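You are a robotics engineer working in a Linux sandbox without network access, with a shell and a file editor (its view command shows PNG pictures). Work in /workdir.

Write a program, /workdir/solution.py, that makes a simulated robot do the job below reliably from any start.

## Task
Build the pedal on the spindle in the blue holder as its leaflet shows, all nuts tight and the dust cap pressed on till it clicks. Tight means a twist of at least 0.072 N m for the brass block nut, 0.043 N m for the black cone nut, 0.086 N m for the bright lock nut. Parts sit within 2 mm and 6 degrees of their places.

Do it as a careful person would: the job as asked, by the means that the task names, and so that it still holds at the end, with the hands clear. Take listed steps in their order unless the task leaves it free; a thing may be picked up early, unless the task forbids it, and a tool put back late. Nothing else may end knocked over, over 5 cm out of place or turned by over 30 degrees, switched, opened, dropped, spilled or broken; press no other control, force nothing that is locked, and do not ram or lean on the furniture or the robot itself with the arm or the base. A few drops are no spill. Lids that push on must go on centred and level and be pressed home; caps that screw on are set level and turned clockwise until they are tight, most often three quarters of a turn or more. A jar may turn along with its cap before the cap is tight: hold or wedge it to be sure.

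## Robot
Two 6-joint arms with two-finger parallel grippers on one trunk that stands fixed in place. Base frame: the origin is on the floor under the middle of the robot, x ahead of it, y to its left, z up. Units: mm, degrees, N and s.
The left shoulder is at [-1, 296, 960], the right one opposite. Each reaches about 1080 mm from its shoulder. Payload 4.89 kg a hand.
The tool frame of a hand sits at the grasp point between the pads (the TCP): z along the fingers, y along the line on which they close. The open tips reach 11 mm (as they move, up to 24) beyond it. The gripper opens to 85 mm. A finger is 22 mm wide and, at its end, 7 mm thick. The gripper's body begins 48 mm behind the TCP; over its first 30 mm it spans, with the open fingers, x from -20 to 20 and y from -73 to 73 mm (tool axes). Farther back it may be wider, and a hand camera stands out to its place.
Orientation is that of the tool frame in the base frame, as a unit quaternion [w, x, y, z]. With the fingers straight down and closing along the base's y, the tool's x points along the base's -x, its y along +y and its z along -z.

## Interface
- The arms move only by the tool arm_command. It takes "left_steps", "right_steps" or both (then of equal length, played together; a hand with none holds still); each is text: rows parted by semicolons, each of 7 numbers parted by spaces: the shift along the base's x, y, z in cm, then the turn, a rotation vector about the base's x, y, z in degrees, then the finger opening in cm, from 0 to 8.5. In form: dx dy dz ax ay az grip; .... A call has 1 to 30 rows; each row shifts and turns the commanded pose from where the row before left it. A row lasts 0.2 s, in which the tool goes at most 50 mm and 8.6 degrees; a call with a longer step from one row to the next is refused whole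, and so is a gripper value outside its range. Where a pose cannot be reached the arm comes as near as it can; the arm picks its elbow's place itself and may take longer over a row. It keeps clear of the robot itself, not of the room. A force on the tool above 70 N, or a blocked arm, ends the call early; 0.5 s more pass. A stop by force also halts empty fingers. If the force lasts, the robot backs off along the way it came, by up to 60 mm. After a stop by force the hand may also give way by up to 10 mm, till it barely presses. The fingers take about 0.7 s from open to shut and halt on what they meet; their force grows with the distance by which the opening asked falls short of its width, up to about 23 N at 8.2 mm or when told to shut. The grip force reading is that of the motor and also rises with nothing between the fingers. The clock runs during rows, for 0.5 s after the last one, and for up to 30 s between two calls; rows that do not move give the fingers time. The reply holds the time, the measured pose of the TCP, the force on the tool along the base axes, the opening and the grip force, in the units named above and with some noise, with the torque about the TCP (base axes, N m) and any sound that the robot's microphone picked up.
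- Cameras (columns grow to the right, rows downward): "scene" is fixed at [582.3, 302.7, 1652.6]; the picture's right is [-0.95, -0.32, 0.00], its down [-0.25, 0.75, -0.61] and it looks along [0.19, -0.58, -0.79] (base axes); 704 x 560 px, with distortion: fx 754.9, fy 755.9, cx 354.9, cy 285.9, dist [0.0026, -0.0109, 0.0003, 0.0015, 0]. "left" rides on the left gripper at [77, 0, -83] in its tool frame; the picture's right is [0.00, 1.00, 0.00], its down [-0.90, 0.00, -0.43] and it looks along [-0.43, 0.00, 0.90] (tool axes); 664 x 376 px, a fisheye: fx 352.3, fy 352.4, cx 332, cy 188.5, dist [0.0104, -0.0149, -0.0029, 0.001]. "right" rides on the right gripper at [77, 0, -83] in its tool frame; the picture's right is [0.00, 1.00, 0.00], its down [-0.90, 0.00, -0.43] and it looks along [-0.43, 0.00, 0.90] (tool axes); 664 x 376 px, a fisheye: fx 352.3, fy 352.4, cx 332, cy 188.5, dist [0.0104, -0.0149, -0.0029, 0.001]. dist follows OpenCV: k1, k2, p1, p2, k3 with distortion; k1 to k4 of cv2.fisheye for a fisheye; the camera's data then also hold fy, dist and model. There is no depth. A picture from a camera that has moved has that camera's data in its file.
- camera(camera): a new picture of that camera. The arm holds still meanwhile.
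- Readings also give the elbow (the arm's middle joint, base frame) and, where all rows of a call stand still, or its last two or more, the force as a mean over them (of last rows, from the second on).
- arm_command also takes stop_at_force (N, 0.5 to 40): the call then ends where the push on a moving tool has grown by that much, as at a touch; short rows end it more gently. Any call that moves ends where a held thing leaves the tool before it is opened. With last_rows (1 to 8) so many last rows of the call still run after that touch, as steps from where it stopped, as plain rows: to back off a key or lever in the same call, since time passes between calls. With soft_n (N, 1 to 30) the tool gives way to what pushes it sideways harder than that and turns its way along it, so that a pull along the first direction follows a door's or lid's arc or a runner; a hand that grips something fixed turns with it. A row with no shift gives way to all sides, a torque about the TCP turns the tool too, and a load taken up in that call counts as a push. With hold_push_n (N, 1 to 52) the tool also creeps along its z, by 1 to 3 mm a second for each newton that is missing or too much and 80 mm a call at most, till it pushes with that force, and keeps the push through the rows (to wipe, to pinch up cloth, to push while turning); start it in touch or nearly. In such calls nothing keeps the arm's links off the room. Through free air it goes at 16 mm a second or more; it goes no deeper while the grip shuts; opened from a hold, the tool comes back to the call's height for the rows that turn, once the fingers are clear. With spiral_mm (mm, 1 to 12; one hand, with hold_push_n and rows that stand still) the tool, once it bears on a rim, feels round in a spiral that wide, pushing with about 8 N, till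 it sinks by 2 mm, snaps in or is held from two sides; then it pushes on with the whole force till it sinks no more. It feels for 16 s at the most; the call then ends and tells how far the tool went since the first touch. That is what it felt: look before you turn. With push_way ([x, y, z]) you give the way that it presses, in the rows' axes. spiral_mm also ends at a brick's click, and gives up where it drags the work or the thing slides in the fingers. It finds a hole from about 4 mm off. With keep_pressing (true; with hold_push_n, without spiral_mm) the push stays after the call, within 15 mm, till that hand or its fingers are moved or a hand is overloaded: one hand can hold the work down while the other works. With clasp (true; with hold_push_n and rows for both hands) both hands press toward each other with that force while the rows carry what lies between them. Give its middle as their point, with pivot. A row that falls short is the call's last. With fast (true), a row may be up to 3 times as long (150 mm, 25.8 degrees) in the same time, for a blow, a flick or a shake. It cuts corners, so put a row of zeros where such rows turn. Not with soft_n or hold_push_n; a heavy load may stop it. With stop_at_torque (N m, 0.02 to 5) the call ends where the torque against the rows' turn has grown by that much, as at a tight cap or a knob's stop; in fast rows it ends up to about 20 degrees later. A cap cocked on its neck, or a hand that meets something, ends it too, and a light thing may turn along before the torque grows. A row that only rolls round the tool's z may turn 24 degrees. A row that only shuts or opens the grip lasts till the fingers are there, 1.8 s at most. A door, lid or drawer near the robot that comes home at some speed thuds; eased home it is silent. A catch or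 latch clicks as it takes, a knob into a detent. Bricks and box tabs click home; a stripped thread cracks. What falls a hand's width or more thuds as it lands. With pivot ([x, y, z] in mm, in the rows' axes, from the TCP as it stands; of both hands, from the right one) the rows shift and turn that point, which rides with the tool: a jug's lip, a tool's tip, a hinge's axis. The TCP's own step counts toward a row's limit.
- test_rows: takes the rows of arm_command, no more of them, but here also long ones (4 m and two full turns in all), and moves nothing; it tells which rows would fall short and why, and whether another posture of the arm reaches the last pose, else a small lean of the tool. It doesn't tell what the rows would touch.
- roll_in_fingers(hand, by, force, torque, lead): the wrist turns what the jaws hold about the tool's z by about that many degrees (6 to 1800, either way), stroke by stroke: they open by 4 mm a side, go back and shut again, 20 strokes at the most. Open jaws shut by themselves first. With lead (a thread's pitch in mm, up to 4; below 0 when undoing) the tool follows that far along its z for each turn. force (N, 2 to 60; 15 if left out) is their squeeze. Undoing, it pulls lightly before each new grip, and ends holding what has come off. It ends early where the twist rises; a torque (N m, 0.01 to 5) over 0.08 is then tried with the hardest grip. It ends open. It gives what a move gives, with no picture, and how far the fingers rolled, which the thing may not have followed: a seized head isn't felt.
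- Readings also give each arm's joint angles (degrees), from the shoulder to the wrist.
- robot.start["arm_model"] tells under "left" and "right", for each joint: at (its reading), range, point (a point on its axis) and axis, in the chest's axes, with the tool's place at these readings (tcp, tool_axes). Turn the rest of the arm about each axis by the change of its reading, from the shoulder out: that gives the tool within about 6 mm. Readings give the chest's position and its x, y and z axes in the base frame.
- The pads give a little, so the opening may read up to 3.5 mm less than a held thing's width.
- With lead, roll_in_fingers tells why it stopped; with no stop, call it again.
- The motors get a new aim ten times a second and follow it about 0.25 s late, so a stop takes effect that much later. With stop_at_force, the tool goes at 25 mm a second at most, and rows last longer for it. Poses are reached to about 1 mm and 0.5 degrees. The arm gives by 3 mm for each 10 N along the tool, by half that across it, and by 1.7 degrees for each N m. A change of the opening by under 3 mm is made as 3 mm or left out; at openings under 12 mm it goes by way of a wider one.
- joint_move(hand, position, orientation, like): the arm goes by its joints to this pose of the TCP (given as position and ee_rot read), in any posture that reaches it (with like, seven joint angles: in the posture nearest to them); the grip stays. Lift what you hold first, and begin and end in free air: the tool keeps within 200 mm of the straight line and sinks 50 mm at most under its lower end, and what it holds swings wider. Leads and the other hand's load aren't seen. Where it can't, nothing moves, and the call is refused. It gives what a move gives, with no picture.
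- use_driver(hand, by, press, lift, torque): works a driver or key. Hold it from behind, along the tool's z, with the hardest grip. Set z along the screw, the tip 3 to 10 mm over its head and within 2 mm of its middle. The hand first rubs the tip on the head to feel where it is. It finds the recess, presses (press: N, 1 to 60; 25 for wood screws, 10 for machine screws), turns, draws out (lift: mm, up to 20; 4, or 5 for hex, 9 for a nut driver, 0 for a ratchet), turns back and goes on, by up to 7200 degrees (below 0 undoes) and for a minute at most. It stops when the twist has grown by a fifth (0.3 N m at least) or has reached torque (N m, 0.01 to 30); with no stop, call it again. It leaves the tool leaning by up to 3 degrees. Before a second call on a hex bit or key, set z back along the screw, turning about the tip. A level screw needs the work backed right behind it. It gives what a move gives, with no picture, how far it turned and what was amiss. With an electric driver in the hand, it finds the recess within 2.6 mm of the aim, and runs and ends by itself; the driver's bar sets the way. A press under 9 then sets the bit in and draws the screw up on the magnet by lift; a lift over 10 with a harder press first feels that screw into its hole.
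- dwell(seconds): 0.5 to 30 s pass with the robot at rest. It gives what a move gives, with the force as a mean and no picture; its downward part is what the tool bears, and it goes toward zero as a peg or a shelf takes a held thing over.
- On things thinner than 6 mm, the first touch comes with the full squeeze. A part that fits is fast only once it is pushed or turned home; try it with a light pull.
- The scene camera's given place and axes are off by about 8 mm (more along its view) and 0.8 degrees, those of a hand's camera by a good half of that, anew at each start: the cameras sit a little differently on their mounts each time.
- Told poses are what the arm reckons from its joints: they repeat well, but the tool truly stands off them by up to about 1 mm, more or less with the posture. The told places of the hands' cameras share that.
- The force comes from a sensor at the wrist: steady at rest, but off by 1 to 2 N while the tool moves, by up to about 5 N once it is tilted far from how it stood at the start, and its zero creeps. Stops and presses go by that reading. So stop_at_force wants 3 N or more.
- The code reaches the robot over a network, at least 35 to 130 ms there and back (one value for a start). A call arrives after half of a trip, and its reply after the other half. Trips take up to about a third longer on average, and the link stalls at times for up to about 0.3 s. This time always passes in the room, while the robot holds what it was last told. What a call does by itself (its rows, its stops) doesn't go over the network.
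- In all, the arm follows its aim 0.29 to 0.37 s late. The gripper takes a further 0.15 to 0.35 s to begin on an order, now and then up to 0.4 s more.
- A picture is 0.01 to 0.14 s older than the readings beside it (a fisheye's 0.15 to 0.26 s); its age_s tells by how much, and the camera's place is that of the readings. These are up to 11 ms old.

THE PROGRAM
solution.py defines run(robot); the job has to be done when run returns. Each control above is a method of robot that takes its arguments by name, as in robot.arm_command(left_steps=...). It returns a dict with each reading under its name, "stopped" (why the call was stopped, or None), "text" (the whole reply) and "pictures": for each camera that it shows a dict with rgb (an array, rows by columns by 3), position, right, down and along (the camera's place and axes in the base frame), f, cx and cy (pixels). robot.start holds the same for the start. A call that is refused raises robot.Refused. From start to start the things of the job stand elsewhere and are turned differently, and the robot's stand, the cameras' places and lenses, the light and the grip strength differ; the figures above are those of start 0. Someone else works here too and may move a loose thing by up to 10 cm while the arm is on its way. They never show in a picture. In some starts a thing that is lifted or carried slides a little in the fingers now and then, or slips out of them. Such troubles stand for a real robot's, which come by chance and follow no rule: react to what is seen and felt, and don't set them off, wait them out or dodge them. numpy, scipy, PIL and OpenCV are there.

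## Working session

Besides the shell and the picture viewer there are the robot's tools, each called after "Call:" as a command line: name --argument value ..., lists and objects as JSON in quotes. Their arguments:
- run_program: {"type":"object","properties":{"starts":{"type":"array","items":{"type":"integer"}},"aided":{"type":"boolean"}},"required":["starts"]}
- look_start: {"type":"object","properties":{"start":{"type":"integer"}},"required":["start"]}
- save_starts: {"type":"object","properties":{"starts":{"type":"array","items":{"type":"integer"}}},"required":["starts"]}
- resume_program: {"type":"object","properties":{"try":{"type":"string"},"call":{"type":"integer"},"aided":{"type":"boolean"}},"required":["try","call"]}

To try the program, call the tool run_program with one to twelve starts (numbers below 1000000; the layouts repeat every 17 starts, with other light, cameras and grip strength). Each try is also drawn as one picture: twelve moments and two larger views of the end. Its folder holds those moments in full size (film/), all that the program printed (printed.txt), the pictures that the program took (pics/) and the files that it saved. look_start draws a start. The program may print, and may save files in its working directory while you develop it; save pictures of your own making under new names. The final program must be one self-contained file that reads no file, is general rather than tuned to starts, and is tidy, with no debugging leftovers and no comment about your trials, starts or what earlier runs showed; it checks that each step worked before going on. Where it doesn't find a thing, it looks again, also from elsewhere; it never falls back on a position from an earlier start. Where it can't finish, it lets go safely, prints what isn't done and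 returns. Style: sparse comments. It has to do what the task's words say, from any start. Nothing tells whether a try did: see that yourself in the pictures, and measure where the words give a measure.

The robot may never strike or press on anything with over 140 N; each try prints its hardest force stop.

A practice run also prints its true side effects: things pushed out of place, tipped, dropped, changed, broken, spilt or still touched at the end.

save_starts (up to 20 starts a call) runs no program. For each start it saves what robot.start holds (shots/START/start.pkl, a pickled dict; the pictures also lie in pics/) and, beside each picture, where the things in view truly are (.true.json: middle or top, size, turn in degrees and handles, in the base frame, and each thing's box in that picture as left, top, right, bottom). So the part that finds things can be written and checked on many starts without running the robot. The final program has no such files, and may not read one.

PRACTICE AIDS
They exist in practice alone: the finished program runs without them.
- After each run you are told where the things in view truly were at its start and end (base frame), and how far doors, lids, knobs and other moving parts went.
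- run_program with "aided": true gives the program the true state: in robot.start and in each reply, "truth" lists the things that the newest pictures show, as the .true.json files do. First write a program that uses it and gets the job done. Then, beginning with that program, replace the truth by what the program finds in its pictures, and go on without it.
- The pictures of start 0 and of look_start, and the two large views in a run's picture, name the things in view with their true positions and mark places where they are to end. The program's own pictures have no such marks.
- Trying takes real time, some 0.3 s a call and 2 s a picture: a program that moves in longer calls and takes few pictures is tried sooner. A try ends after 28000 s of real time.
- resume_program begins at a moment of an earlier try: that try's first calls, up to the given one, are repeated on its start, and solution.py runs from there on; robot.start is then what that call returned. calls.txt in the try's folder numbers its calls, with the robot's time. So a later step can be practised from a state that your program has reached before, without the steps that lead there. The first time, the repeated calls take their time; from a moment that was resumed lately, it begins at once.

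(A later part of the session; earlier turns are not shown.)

```bash
cd /workdir; ls dev; wc -l dev/p*_*.py
```

```text
base.py
cache
dbg.py
dv.py
ed.py
ex1.py
ex2.py
ex3.py
ex4.py
ex5.py
ex6.py
lg.sh
mk.py
mont.py
old
p0_head.py
p1_arm.py
p2_cam.py
p3_shapes.py
p4_kit.py
p5_scene.py
p6_loose.py
p7_world.py
p90_look.py
p91_hand.py
p92_job.py
sm.sh
t3.py
t_a.py
t_b.py
t_cal.py
t_cal2.py
t_chg.py
t_col.py
t_fing.py
t_geo.py
t_geo2.py
t_hull.py
t_kin.py
t_leaf.py
t_loose.py
t_map.py
t_mc.py
t_plan.py
t_scene.py
t_tip.py
t_tip2.py
t_wall.py
t_why.py
x1.py
x2.py
x3.py
x4.py
x5.py
   118 dev/p0_head.py
   128 dev/p1_arm.py
   157 dev/p2_cam.py
   283 dev/p3_shapes.py
    56 dev/p4_kit.py
   104 dev/p5_scene.py
   174 dev/p6_loose.py
   105 dev/p7_world.py
   276 dev/p90_look.py
   371 dev/p91_hand.py
   470 dev/p92_job.py
  2242 total
```

```bash
cd /workdir; cat dev/p92_job.py
```

```text
# ---------------------------------------------------------------- building

class Step:
    """A part's place: its height over the holder's underside, or on a bolt (0 for both) over the frame's."""

    def __init__(self, name, height, bolt=None, probe=None, twist=None):
        self.name, self.height, self.bolt, self.twist = name, height, bolt, twist
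        self.probe = probe  # finger opening and height at which the fingertips meet the seated ring


PITCH, THREAD, PLATE_HEIGHT = 1.0, 6.0, 86.9
STEPS = [Step('dust seal', 29.4, probe=(17.5, 33.4)), Step('ball cage', 33.2, probe=(12.2, 36.8)),
         Step('lower cup', 33.3, probe=(15.5, 39.4)), Step('frame', 33.6), Step('barrel', 39.6),
         Step('tread block', 5, bolt=1), Step('tread block', 5, bolt=-1), Step('end plate', PLATE_HEIGHT, bolt=0),
         Step('brass nut', 89.6, bolt=1, twist=0.072), Step('brass nut', 89.6, bolt=-1, twist=0.072),
         Step('upper cup', 114.8, probe=(15.5, 125.8)), Step('ball cage', 121.4, probe=(12.2, 125.8)),
         Step('cone nut', 126.2, twist=0.043), Step('washer', 135.2, probe=(12.2, 137.3)),
         Step('lock nut', 137.1, twist=0.086), Step('dust cap', 126)]
SEARCH = [0.8 * ring * (rz(360 * k / count) @ X) for ring, count in ((1, 6), (2, 10), (3, 14)) for k in range(count)]


class Builder(Handler):
    def part(self, name, fitted=False):
        return next(p for p in self.world.parts if p.name == name and p.fitted == fitted)

    def pedal(self, skip=()):
        return [(p.shape, p.T) for p in self.world.parts if p.fitted and p not in skip] + [(SPINDLE, self.world.holder)]

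    def target(self, step):
        """Where a step's part comes to rest on its rod, and the rod's tip: its shape, pose and height."""
        if step.bolt is None:
            base, tip = self.world.holder, SPINDLE_TIP
        elif step.twist:
            base, tip = self.part('end plate', True).T @ pose(-PLATE_HEIGHT * Z), BOLT_TIPS[step.bolt]
        else:
            base, tip = self.part('frame', True).T, BOLT_TIPS[step.bolt]
        seat = base @ pose([BOLT * (step.bolt or 0), 0, step.height + THREAD * bool(step.twist)])
        return seat, tip, base, base[2, 3] + tip.bounds[1, 2]

    def way_down(self, part, hold, width, seat, top):
        """How to bring a held part down a rod from height top: (cost, the part's pose at its seat, drop left), or None."""
        world, options = self.world, []
        P = world.points([part])
        P = P[norm(P - seat[:3, 3]) < 330]
        above = world.table + SPINDLE_TOP + 10 - seat[2, 3]
        for spin in range(0, 360, 15) if part.shape in ROUND + NUTS else (0, 180):
            T = seat @ pose(R=rz(spin)) @ inv(hold)
            room = world.room(np.array([T, shifted(T, Z * (above + 10)), self.sighting(T, above), shifted(T, -40 * T[:3, 2])])).min()
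            if room >= 0:
                options.append((abs(wrap(hand_yaw(T) - 90)) / 90 + max(0, 20 - room) / 10, spin, T))
        most = 0 if part.shape in NUTS + (CAP,) else min(13, max(top - seat[2, 3] - 3, 0))
        best = None
        for cost, spin, T in sorted(options, key=lambda option: option[0]):
            if best and cost > best[0]:
                break
            drop = np.inf
            for rise in np.r_[np.arange(above, 13, -6), 13, 11, 9:-1:-1]:
                if min(world.clearance(shifted(T, Z * rise), w, P) for w in (width, width + 7)) < 1:
                    break
                drop = rise
            if drop <= most and (best is None or cost + drop / 4 < best[0]):
                if world.clearance(stretch(shifted(T, Z * drop), -T[:3, 2], 40), width + 7, P, floor=1) >= 1:
                    best = cost + drop / 4, pose(R=rz(spin)), drop
        return best

    @staticmethod
    def sighting(T, rise, aside=28):
        """The hand above T and to one side, so that its camera sees the rod beside the held part."""
        return shifted(T, rise * Z + aside * unit(np.cross(T[:3, 1], Z)))

    def sight(self, step, spin):
        """Looks at the held part and the rod's tip in one picture; returns the part's seat as seen from there."""
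        world, shape, looks = self.world, self.held.shape, 0
        for aside in (28, 42, -30, 56, -44, 20):
            seat, tip, base, _ = self.target(step)
            T = self.sighting(seat @ spin @ inv(self.hold), world.table + SPINDLE_TOP + 10 - seat[2, 3], aside)
            around = place(inv(T @ self.hold) @ base, rings(3.5, [0]) + tip.solids[0].bounds.mean(0))
            hidden = shape.hides(around, place(inv(self.hold), self.mount[:3, 3])).any() and shape is not PLATE
            if (hidden and (looks or aside != 20)) or not self.route(T):
                continue
            self.travel(T)
            view, looks = self.look(), looks + 1
            held = [(shape, self.measure_hold(view))]
            if shape is BRASS_NUT:
                plate = self.part('end plate', True)
                T, score = fit(PLATE, plate.T, [view], upright_freedom(1, 0, 2.5), 1.1, others=held + self.pedal([plate]))
                print('  plate', (T - plate.T)[:2, 3], bearing(T[:, 0]).round(1), round(score, 2))  #dbg
                plate.T = T if score > 0.5 else plate.T
                seat, tip, base, _ = self.target(step)
            ways = upright_freedom(0.9 if looks == 1 else 1.3, 0, 1.0 * (shape is PLATE))
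            T, score = fit(tip, base, [view], ways, 0.5, rounds=1, others=held + self.pedal())
            off = norm((T @ inv(base) @ seat - seat)[:3, 3])
            print('  rod', aside, (T @ inv(base) @ seat - seat)[:2, 3], round(score, 2))  #dbg
            show('hand', view, held + [(tip, T)], place(held[0][1], shape.middle * .6) - aside * .36 * np.cross(view.tool[:3, 1], Z), 110 if shape in TALL or shape is PLATE else 75)  #dbg
            if score > 0.42 + 0.06 * off and off < 3.5:
                return T @ inv(base) @ seat @ spin
            if looks == 3:
                break
        if not looks:
            raise Failed('there is no clear way to the spindle')
        return seat @ spin

    def lower(self, seat, top, drop, taps):
        """Brings the held part down its rod, tapping round where it catches; returns how far above its seat it ends."""
        arm, world, shape = self.arm, self.world, self.held.shape
        end, slack = seat[2, 3] + drop, arm.force
        catches = [top, end + 3] + [world.table + SHOULDER] * (shape in (CAGE, LOWER_CUP, UPPER_CUP)) + [top - 19.5] * (shape is BLOCK)
        at = lambda z, d=0, yaw=0: shifted(seat, Z * (z - seat[2, 3]) + d) @ pose(R=rz(yaw)) @ inv(self.hold)
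        height = lambda: (arm.T @ self.hold)[2, 3]

        def descend(to, d=0, yaw=0):
            heights = [height()]
            while heights[-1] > to:
                slow = any(-3.5 < heights[-1] - z < 6 for z in catches)
                heights.append(max(heights[-1] - (1.2 if slow else 4), to))
            stopped = arm.follow(np.array([arm.T] + [at(z, d, yaw) for z in heights[1:] or heights]), stop_at_force=3.5)
            self.check_grip()
            return not stopped

        arm.line(at(world.table + SPINDLE_TOP + 10))
        if top - end < 6:
            # A nut goes on only a little way, so the rod's tip is first felt with its rim.
            aside = 2.5 * arm.T[:3, 1]
            if not (descend(top + 5, aside) and descend(top - 2, aside)) and height() > top - 1.5:
                print('  rim', round(height() - top, 1))  #dbg
                self.hold = inv(arm.T) @ shifted(arm.T @ self.hold, Z * (top - height()))
            arm.line(at(top + 4, aside))
            arm.line(at(top + 3))
        for to in (top + 7, top + 2.5, end - 2):
            if to < height() and not descend(to):
                break
        for _ in range(4):
            print('  lower', (height() - world.table).round(1), 'end', round(end - world.table, 1), (arm.p - at(height())[:3, 3])[:2], arm.force)  #dbg
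            first = stuck = height()
            if stuck < end + 1.4:
                break
            on_tip = stuck > top - 3
            slides_home = shape in ROUND and shape not in TALL and abs(stuck - world.table - SHOULDER) > 3
            for number, d in enumerate([0 * X] + SEARCH[:taps if on_tip else 0 if slides_home else 16]):
                yaw = (0, 2.5, -2.5)[number % 3] * (shape is BLOCK and not on_tip)
                arm.line(at(stuck + 2.8, d, yaw))
                if shape in NUTS and arm.force[2] < slack[2] - 4:
                    return 0.0
                if number and not on_tip and (arm.force - slack) @ unit(d) < -3.5:
                    continue
                descend(max(stuck - 3.5, end - 2), d, yaw)
                if height() < max(stuck - 2.4, end + 1.3):
                    print('   found', number, d[:2], round(height() - stuck, 1))  #dbg
                    seat = shifted(seat, d) @ pose(R=rz(yaw))
                    break
                stuck = np.clip(height(), stuck, first + 1)
            else:
                arm.line(at(stuck + 2.8))
                descend(end - 2)
                break
            if height() > end + 1.3:
                descend(end - 2)
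        return height() - seat[2, 3]

    def put_on(self, part, step, attempt):
        """Brings a part onto its rod and lets it go there."""
        arm = self.arm
        seat, _, _, top = self.target(step)
        onward = lambda hold, width: self.way_down(part, hold, width, seat, top)
        if self.held and attempt % 3 == 2:
            self.set_down()
        if not self.held:
            self.fetch(part, onward)
        plan = onward(self.hold, self.grasp.width)
        if plan is None:
            self.set_down()
            raise Failed('the %s lay badly in the fingers' % part.name)
        seat, drop = self.sight(step, plan[1]), plan[2]
        arm.clicked = False
        try:
            left = self.lower(seat, top, drop, 30 if attempt else 16)
        except Slipped:
            left = 0.0
        show('down', self.look(), [(part.shape, arm.T @ self.hold)])  #dbg
        if left > drop + 1.5 and (seat[2, 3] + left > top - 12 or not step.probe):
            raise Failed('the %s did not go down its rod' % part.name)
        if part.shape is CAP and self.grips():
            arm.rows(np.zeros((6, 3)), hold_push_n=8, push_way=[0, 0, -1])
        self.let_go(pose([*(arm.T @ self.hold)[:2, 3], seat[2, 3]], seat[:3, :3]) if step.twist else seat)
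        part.fitted = True
        if not step.probe:
            arm.shift(-40 * arm.T[:3, 2], step=12)

    def press_home(self, part, opening, top):
        """Feels with the fingertips astride the spindle how high a ring lies, and rubs it in if it hangs; False if it isn't there."""
        arm, there = self.arm, False
        if norm((arm.p - part.middle)[:2]) > 25 or self.grasp not in upright_grasps(part.shape):
            self.grasp = min(upright_grasps(part.shape), key=lambda grasp: grasp.cost + abs(wrap(hand_yaw(grasp.G) - 90)))
            arm.fingers(self.grasp.width + 7)
            self.travel(shifted(pose(part.T[:3, 3]) @ self.grasp.G, 20 * Z))
        else:
            arm.shift(Z * (part.shape.size[2] + 7), step=6)
        seated = pose(self.world.holder[:3, 3]) @ level_grasp(opening, top, 0, hand_yaw(arm.T), self.grasp.pitch).G
        arm.line(shifted(seated, Z * max(arm.p[2] - seated[2, 3], 7)), step=6)
        arm.fingers(opening)
        arm.line(shifted(seated, Z * min(arm.p[2] - seated[2, 3], 12)), step=3, stop_at_force=3)
        for radius in (0.9, 1.3, 1.6, 1.3, None):
            arm.line(shifted(seated, -4 * Z), step=1.2, stop_at_force=3)
            high = arm.p[2] - seated[2, 3]
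            there |= high > -1.6 or arm.width > opening + 1.5
            print('  probe', part.name, round(high, 1), arm.force, arm.width)  #dbg
            if high < 1.7 or radius is None:
                break
            ring = [shifted(seated, Z * (high - 0.8) + radius * (rz(a) @ X)) for a in range(0, 720, 45)]
            arm.follow(np.array([arm.T] + ring + [shifted(seated, Z * (high + 2.5))]))
        arm.shift(6 * Z, step=6)
        arm.fingers(self.grasp.width + 7)
        arm.shift(-40 * arm.T[:3, 2], step=12)
        if high >= 1.7:
            print('The %s lies %.1f mm high' % (part.name, high))
        return there

    def seen_in_place(self, part):
        """Looks at the pedal from two sides, and from two more if in doubt, for whether a part is in its place."""
        ways = upright_freedom(0.8, 1.2, 2 * (part.shape not in ROUND))
        for first in (30, -120):
            views = self.views_of(part.middle + 20 * Z * (part.shape in TALL), 2, first)
            T, score = fit(part.shape, part.T, views, ways, fineness(part.shape), others=self.pedal([part]))
            print('  seat', part.name, T[:3, 3] - part.T[:3, 3], wrap(bearing(T[:, 0]) - bearing(part.T[:, 0])).round(1), round(score, 2))  #dbg
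            for view in views: show('seat', view, [(part.shape, T)])  #dbg
            if score > 0.3 and norm((T - part.T)[:3, 3]) < 3:
                if part.shape is FRAME:
                    part.T = pose([*self.world.holder[:2, 3], part.T[2, 3]], T[:3, :3])
                return True
        return False

    def reach_nut(self, nut, look):
        """Brings the upright hand astride a nut's flats, with the wrist wound back for a long turn."""
        arm, world = self.arm, self.world
        flats, P = RING_HOLDS[nut.shape][0], world.points([nut])
        P = P[norm(P - nut.middle) < 120]
        level = max(nut.shape.size[2] - 5, 1.5) + pad_tip(flats)
        hand = lambda yaw, rise=0: pose(nut.T[:3, 3] + Z * (level + rise), hand_rot(yaw))
        clear = lambda poses: world.clearance(np.array(poses), flats + 7, P, floor=1.2) >= 1.2
        first = arm.kin.solve(hand(0))[0][0] + 168
        yaws = first - (first - bearing(nut.T[:, 0])) % 60 - np.array([0, 60, 120])
        yaw = next((yaw for yaw in yaws if clear([hand(yaw)])), yaws[0])
        rise = next((r for r in (0, 9, 18, 27) if (r > 10 or not look) and clear([hand(a, r) for a in range(0, 180, 15)])), 36)
        if norm((arm.p - nut.middle)[:2]) > 4 or arm.T[2, 2] > -0.999:
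            arm.fingers(flats + 7)
            self.travel(hand(yaw, rise))
        else:
            if rise:
                arm.shift(Z * (hand(0, rise)[2, 3] - arm.p[2]), step=12)
            arm.spin(yaw - arm.joints[0] + arm.joints[-1])
        if look:
            view = self.look()
            ways = freedom([0.8 * view.tool[:3, 1], 0.8 * view.tool[:3, 0] if nut.shape is BRASS_NUT else Z], [4 * Z])
            T, score = max((fit(nut.shape, nut.T @ pose(R=rz(a)), [view], ways, 1.0, others=self.pedal([nut])) for a in (0, 20, -20)),
                           key=lambda found: found[1])
            print('   nut', (T - nut.T)[:3, 3], wrap(bearing(T[:, 0]) - bearing(nut.T[:, 0]), 60).round(1), round(score, 2))  #dbg
            show('nut', view, [(nut.shape, T)])  #dbg
            if score > 0.35 and norm((T - nut.T)[:3, 3]) < 4:
                nut.T = T
                yaw += wrap(bearing(T[:, 0]) - yaw, 60)
                yaw -= 60 * (yaw > first + 2)
        if rise:
            arm.line(hand(yaw, 7), step=5, stop_at_force=5)
        arm.line(hand(yaw), step=1.8, stop_at_force=4)
        if arm.p[2] > hand(yaw)[2, 3] + 2.5:
            raise Failed('the fingers met something beside the ' + nut.name)

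    def tighten(self, nut, step):
        """Runs a nut down in long turns until it stops, and twists it there until it is tight; False if it isn't there."""
        arm, flats = self.arm, RING_HOLDS[nut.shape][0]
        floor = self.target(step)[0][2, 3] - THREAD
        stopped, firm, twists = False, 0, []
        for stroke in range(32):
            self.reach_nut(nut, stopped or stroke % 3 == 0 or stroke == 1)
            zero = self.resting_twist() if stopped else 0
            arm.fingers(flats - 9)
            there = flats - 1.5 < arm.width < flats * 1.16 + 1.5
            before, high = arm.joints[-1], nut.T[2, 3] - floor
            z0 = arm.p[2]  #dbg
            twist, cammed = self.wrench(zero, 2.1 * step.twist) if there and stopped else (0, False)
            if twist > step.twist + 0.025:
                firm += 1 + cammed + 3 * (twist > 2.1 * step.twist)
            if twist > 0.055:
                twists.append(twist)
            elif there:
                speed = 8 if high < 1.3 else 22 if stroke else 11
                stopped = arm.spin(arm.joints[-1] - 166, speed, hold_push_n=3, stop_at_torque=0.065)
            turned = arm.joints[-1] - before
            nut.T = pose(nut.T[:3, 3] - Z * np.clip(PITCH * turned / 360, 0, max(high, 0)), rz(-turned * (not cammed)) @ nut.T[:3, :3])
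            print('  stroke', stroke, 'z', round(nut.T[2, 3] - self.world.table, 1), 'dz', round(arm.p[2] - z0, 1), round(turned), bool(stopped), arm.width, arm.force, arm.moment[2])  #dbg
            stopped = bool(stopped) or high < 0.3
            arm.fingers(flats + 7)
            if not there or firm >= 4 or len(twists) > 6:
                break
        arm.shift(36 * Z, step=12)
        if there and not twists:
            raise Hopeless('the %s does not get tight' % nut.name)
        if there and (max(twists) < step.twist + 0.02 or high > 2):
            print('The %s may not be home: it held %.3f N m, %.1f mm above its place' % (nut.name, max(twists), high))
        nut.T[2, 3] = floor
        return there

    def resting_twist(self):
        readings = []
        for _ in range(3):
            self.arm.rows(np.zeros(3))
            readings.append(self.arm.moment[2])
        return np.mean(readings)

    def wrench(self, zero, goal):
        """Turns the gripped nut on in small steps; returns the twist reached, and whether its corners forced the fingers apart."""
        arm, twists, narrowest = self.arm, [0.0], self.arm.width
        for _ in range(7):
            arm.spin(-3.5)
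            twists.append(arm.moment[2] - zero)
            narrowest = min(narrowest, arm.width)
            cammed = arm.width > narrowest + 1
            if cammed or np.mean(twists[-2:]) > goal or len(twists) > 4 and max(twists) < 0.04:
                break
        print('  twist', np.round(twists[1:], 3), round(zero, 3), narrowest, arm.width)  #dbg
        return np.convolve(twists, [0.5, 0.5]).max(), cammed

    def centre_cap(self, T):
        """Centres the cap between the fingers at T, and works it round if it has clicked; False if it isn't there."""
        arm, width = self.arm, CAP.size[0]
        arm.fingers(width + 10)
        self.travel(shifted(T, 26 * Z))
        there = self.close_in(T, Z, 26, 4)
        if there:
            arm.fingers(width - 9)
            there = abs(arm.width - width) < 2
        if there and arm.clicked:
            ring = [3.5 * rz(a) @ X + 2 * Z for a in range(0, 720, 45)]
            arm.rows(np.diff([0 * X] + ring + [0 * X], axis=0))
        print('  cap', there, arm.p - T[:3, 3], arm.force, arm.width)  #dbg
        arm.fingers(width + 10)
        arm.shift(26 * Z, step=8)
        return there

    def press_cap(self, cap):
        """Presses the cap till it clicks and stays down, leaning another way each time that its rim catches."""
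        arm, holder = self.arm, self.world.holder
        over = lambda height, opening: pose([*holder[:2, 3], cap.T[2, 3] + height + pad_tip(opening)], hand_rot(bearing(holder[:, 0])))

        def touch():
            arm.line(over(CAP.size[2] - 6, 0), step=1.5, stop_at_force=3)
            arm.rows(np.zeros((6, 3)), hold_push_n=6)
            return arm.p[2]

        tops, latched = [], 0
        for lean in [0 * X] + [rz(a) @ Y for a in (180, 0, 90, 270, 225, 45, 135, 315)] * 2:
            if (tops or not arm.clicked) and not self.centre_cap(over(12, CAP.size[0])):
                return False
            arm.fingers(0)
            self.travel(over(CAP.size[2] + 13, 0))
            rest = arm.feel()
            tops.append(touch())
            for force in (12, 18, 24, 30, 36, 42, 48, 52, 52):
                was_home = arm.clicked and force > 18
                give = 0.3 * (arm.force - rest + lean * min(force, 30) / 4) * [1, 1, 0]
                arm.rows(np.outer([0.5, 0.5, 0, 0, 0, 0], give), hold_push_n=force)
                print('  press', force, arm.p - over(CAP.size[2], 0)[:3, 3], arm.force - rest)  #dbg
                if was_home:
                    break
            arm.shift(26 * Z, step=3)
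            sunk = max(tops) - touch()
            arm.shift(20 * Z, step=3)
            print('  sunk', round(sunk, 1), arm.clicked)  #dbg
            latched += arm.clicked
            if arm.clicked and (sunk > 0.85 or latched > 2):
                return True
        return arm.clicked

    def square_up(self):
        """Turns the pedal, by one of its blocks, back from the holder's pins to the middle."""
        arm, holder, plate = self.arm, self.world.holder, self.part('end plate', True)
        T = holder @ pose([-BOLT - 3, 0, 103 + pad_tip(24)], hand_rot(0))
        arm.fingers(42)
        for _ in range(4):
            self.travel(shifted(T, 32 * Z))
            found, score = fit(PLATE, plate.T, [self.look()], upright_freedom(1, 0, 2.5), 1.1, others=self.pedal([plate]))
            askew = wrap(bearing(found[:, 0]) - bearing(holder[:, 0]), 180)
            print('  square', round(askew, 1), round(score, 2))  #dbg
            if score < 0.35 or abs(askew) < 2 or not self.close_in(T, Z, 32, 4):
                break
            arm.fingers(20)
            arm.shift(holder[:3, 1] * BOLT * np.radians(askew), step=0.5, stop_at_force=4)
            print('   turned', arm.width, arm.force, arm.p - T[:3, 3])  #dbg
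            arm.fingers(42)
            arm.shift(32 * Z, step=12)
        self.travel(shifted(T, 45 * Z))
        for part in self.world.parts:
            if part.fitted:
                x, _, z = place(inv(holder), part.T[:3, 3])
                part.T = holder @ pose([BOLT * round(x / BOLT), 0, z])

    def secure(self, part, step):
        """Makes a part fast where that is asked for; tells whether it is in its place."""
        if step.probe:
            return self.press_home(part, *step.probe)
        if step.twist:
            return self.tighten(part, step)
        return self.press_cap(part) if part.shape is CAP else self.seen_in_place(part)

    def persist(self, action, times):
        """Calls action with the number of the attempt until it goes through; tells whether it did."""
        for attempt in range(times):
            try:
                action(attempt)
                return True
            except Failed as trouble:
                print('Trying again:', trouble)
                self.withdraw()
        return False

    def prepare(self):
        """Stands up the blocks and the cap if they lie, before the pedal is in the way."""
        lies = lambda part: part.T is not None and part.T[2, 2] < 0.97
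        for part in self.world.parts:
            if part.shape in (BLOCK, CAP) and lies(part) and self.way_to_shift(part):
                self.persist(lambda attempt: self.fetch(part), 3)
                if self.held and not self.persist(lambda attempt: self.set_down(), 3):
                    raise Hopeless('the %s cannot be put down' % part.name)
        self.world.parts.sort(key=lambda part: not lies(part))

    def do(self, step):
        part = self.part(step.name)

        def fit_part(attempt):
            try:
                if not part.fitted:
                    self.put_on(part, step, attempt)
            except Lost:
                # A part that is nowhere on the bench may have dropped onto its rod.
                part.T, part.fitted = self.target(step)[0], True
                if self.secure(part, step):
                    return
                part.T, part.fitted = None, False
                raise
            if not self.secure(part, step):
                part.fitted, part.doubtful = False, True
                part.T = part.T if part.shape is CAP else None
                raise Failed('the %s is not in its place' % part.name)

        if not self.persist(fit_part, 12):
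            raise Hopeless('the %s could not be fitted' % step.name)
        if part.shape is UPPER_CUP:
            self.persist(lambda attempt: self.square_up(), 2)

    def retire(self):
        """Puts down what is still held and takes the hand clear of the work."""
        if self.world.table is not None:
            self.withdraw()
            if self.held:
                self.persist(lambda attempt: self.set_down(), 3)
            self.persist(lambda attempt: self.travel(self.world.site @ pose([-200, 0, 250], hand_rot(0))), 3)


def run(robot):
    builder, left = Builder(robot), list(STEPS)
    try:
        builder.survey()
        builder.prepare()
        while left:
            builder.do(left[0])
            left.pop(0)
        print('The pedal is built.')
    except (Failed, Hopeless, robot.Refused) as trouble:
        print('Stopped: %s. Not done: %s.' % (trouble, ', '.join(step.name for step in left)))
    builder.retire()
```

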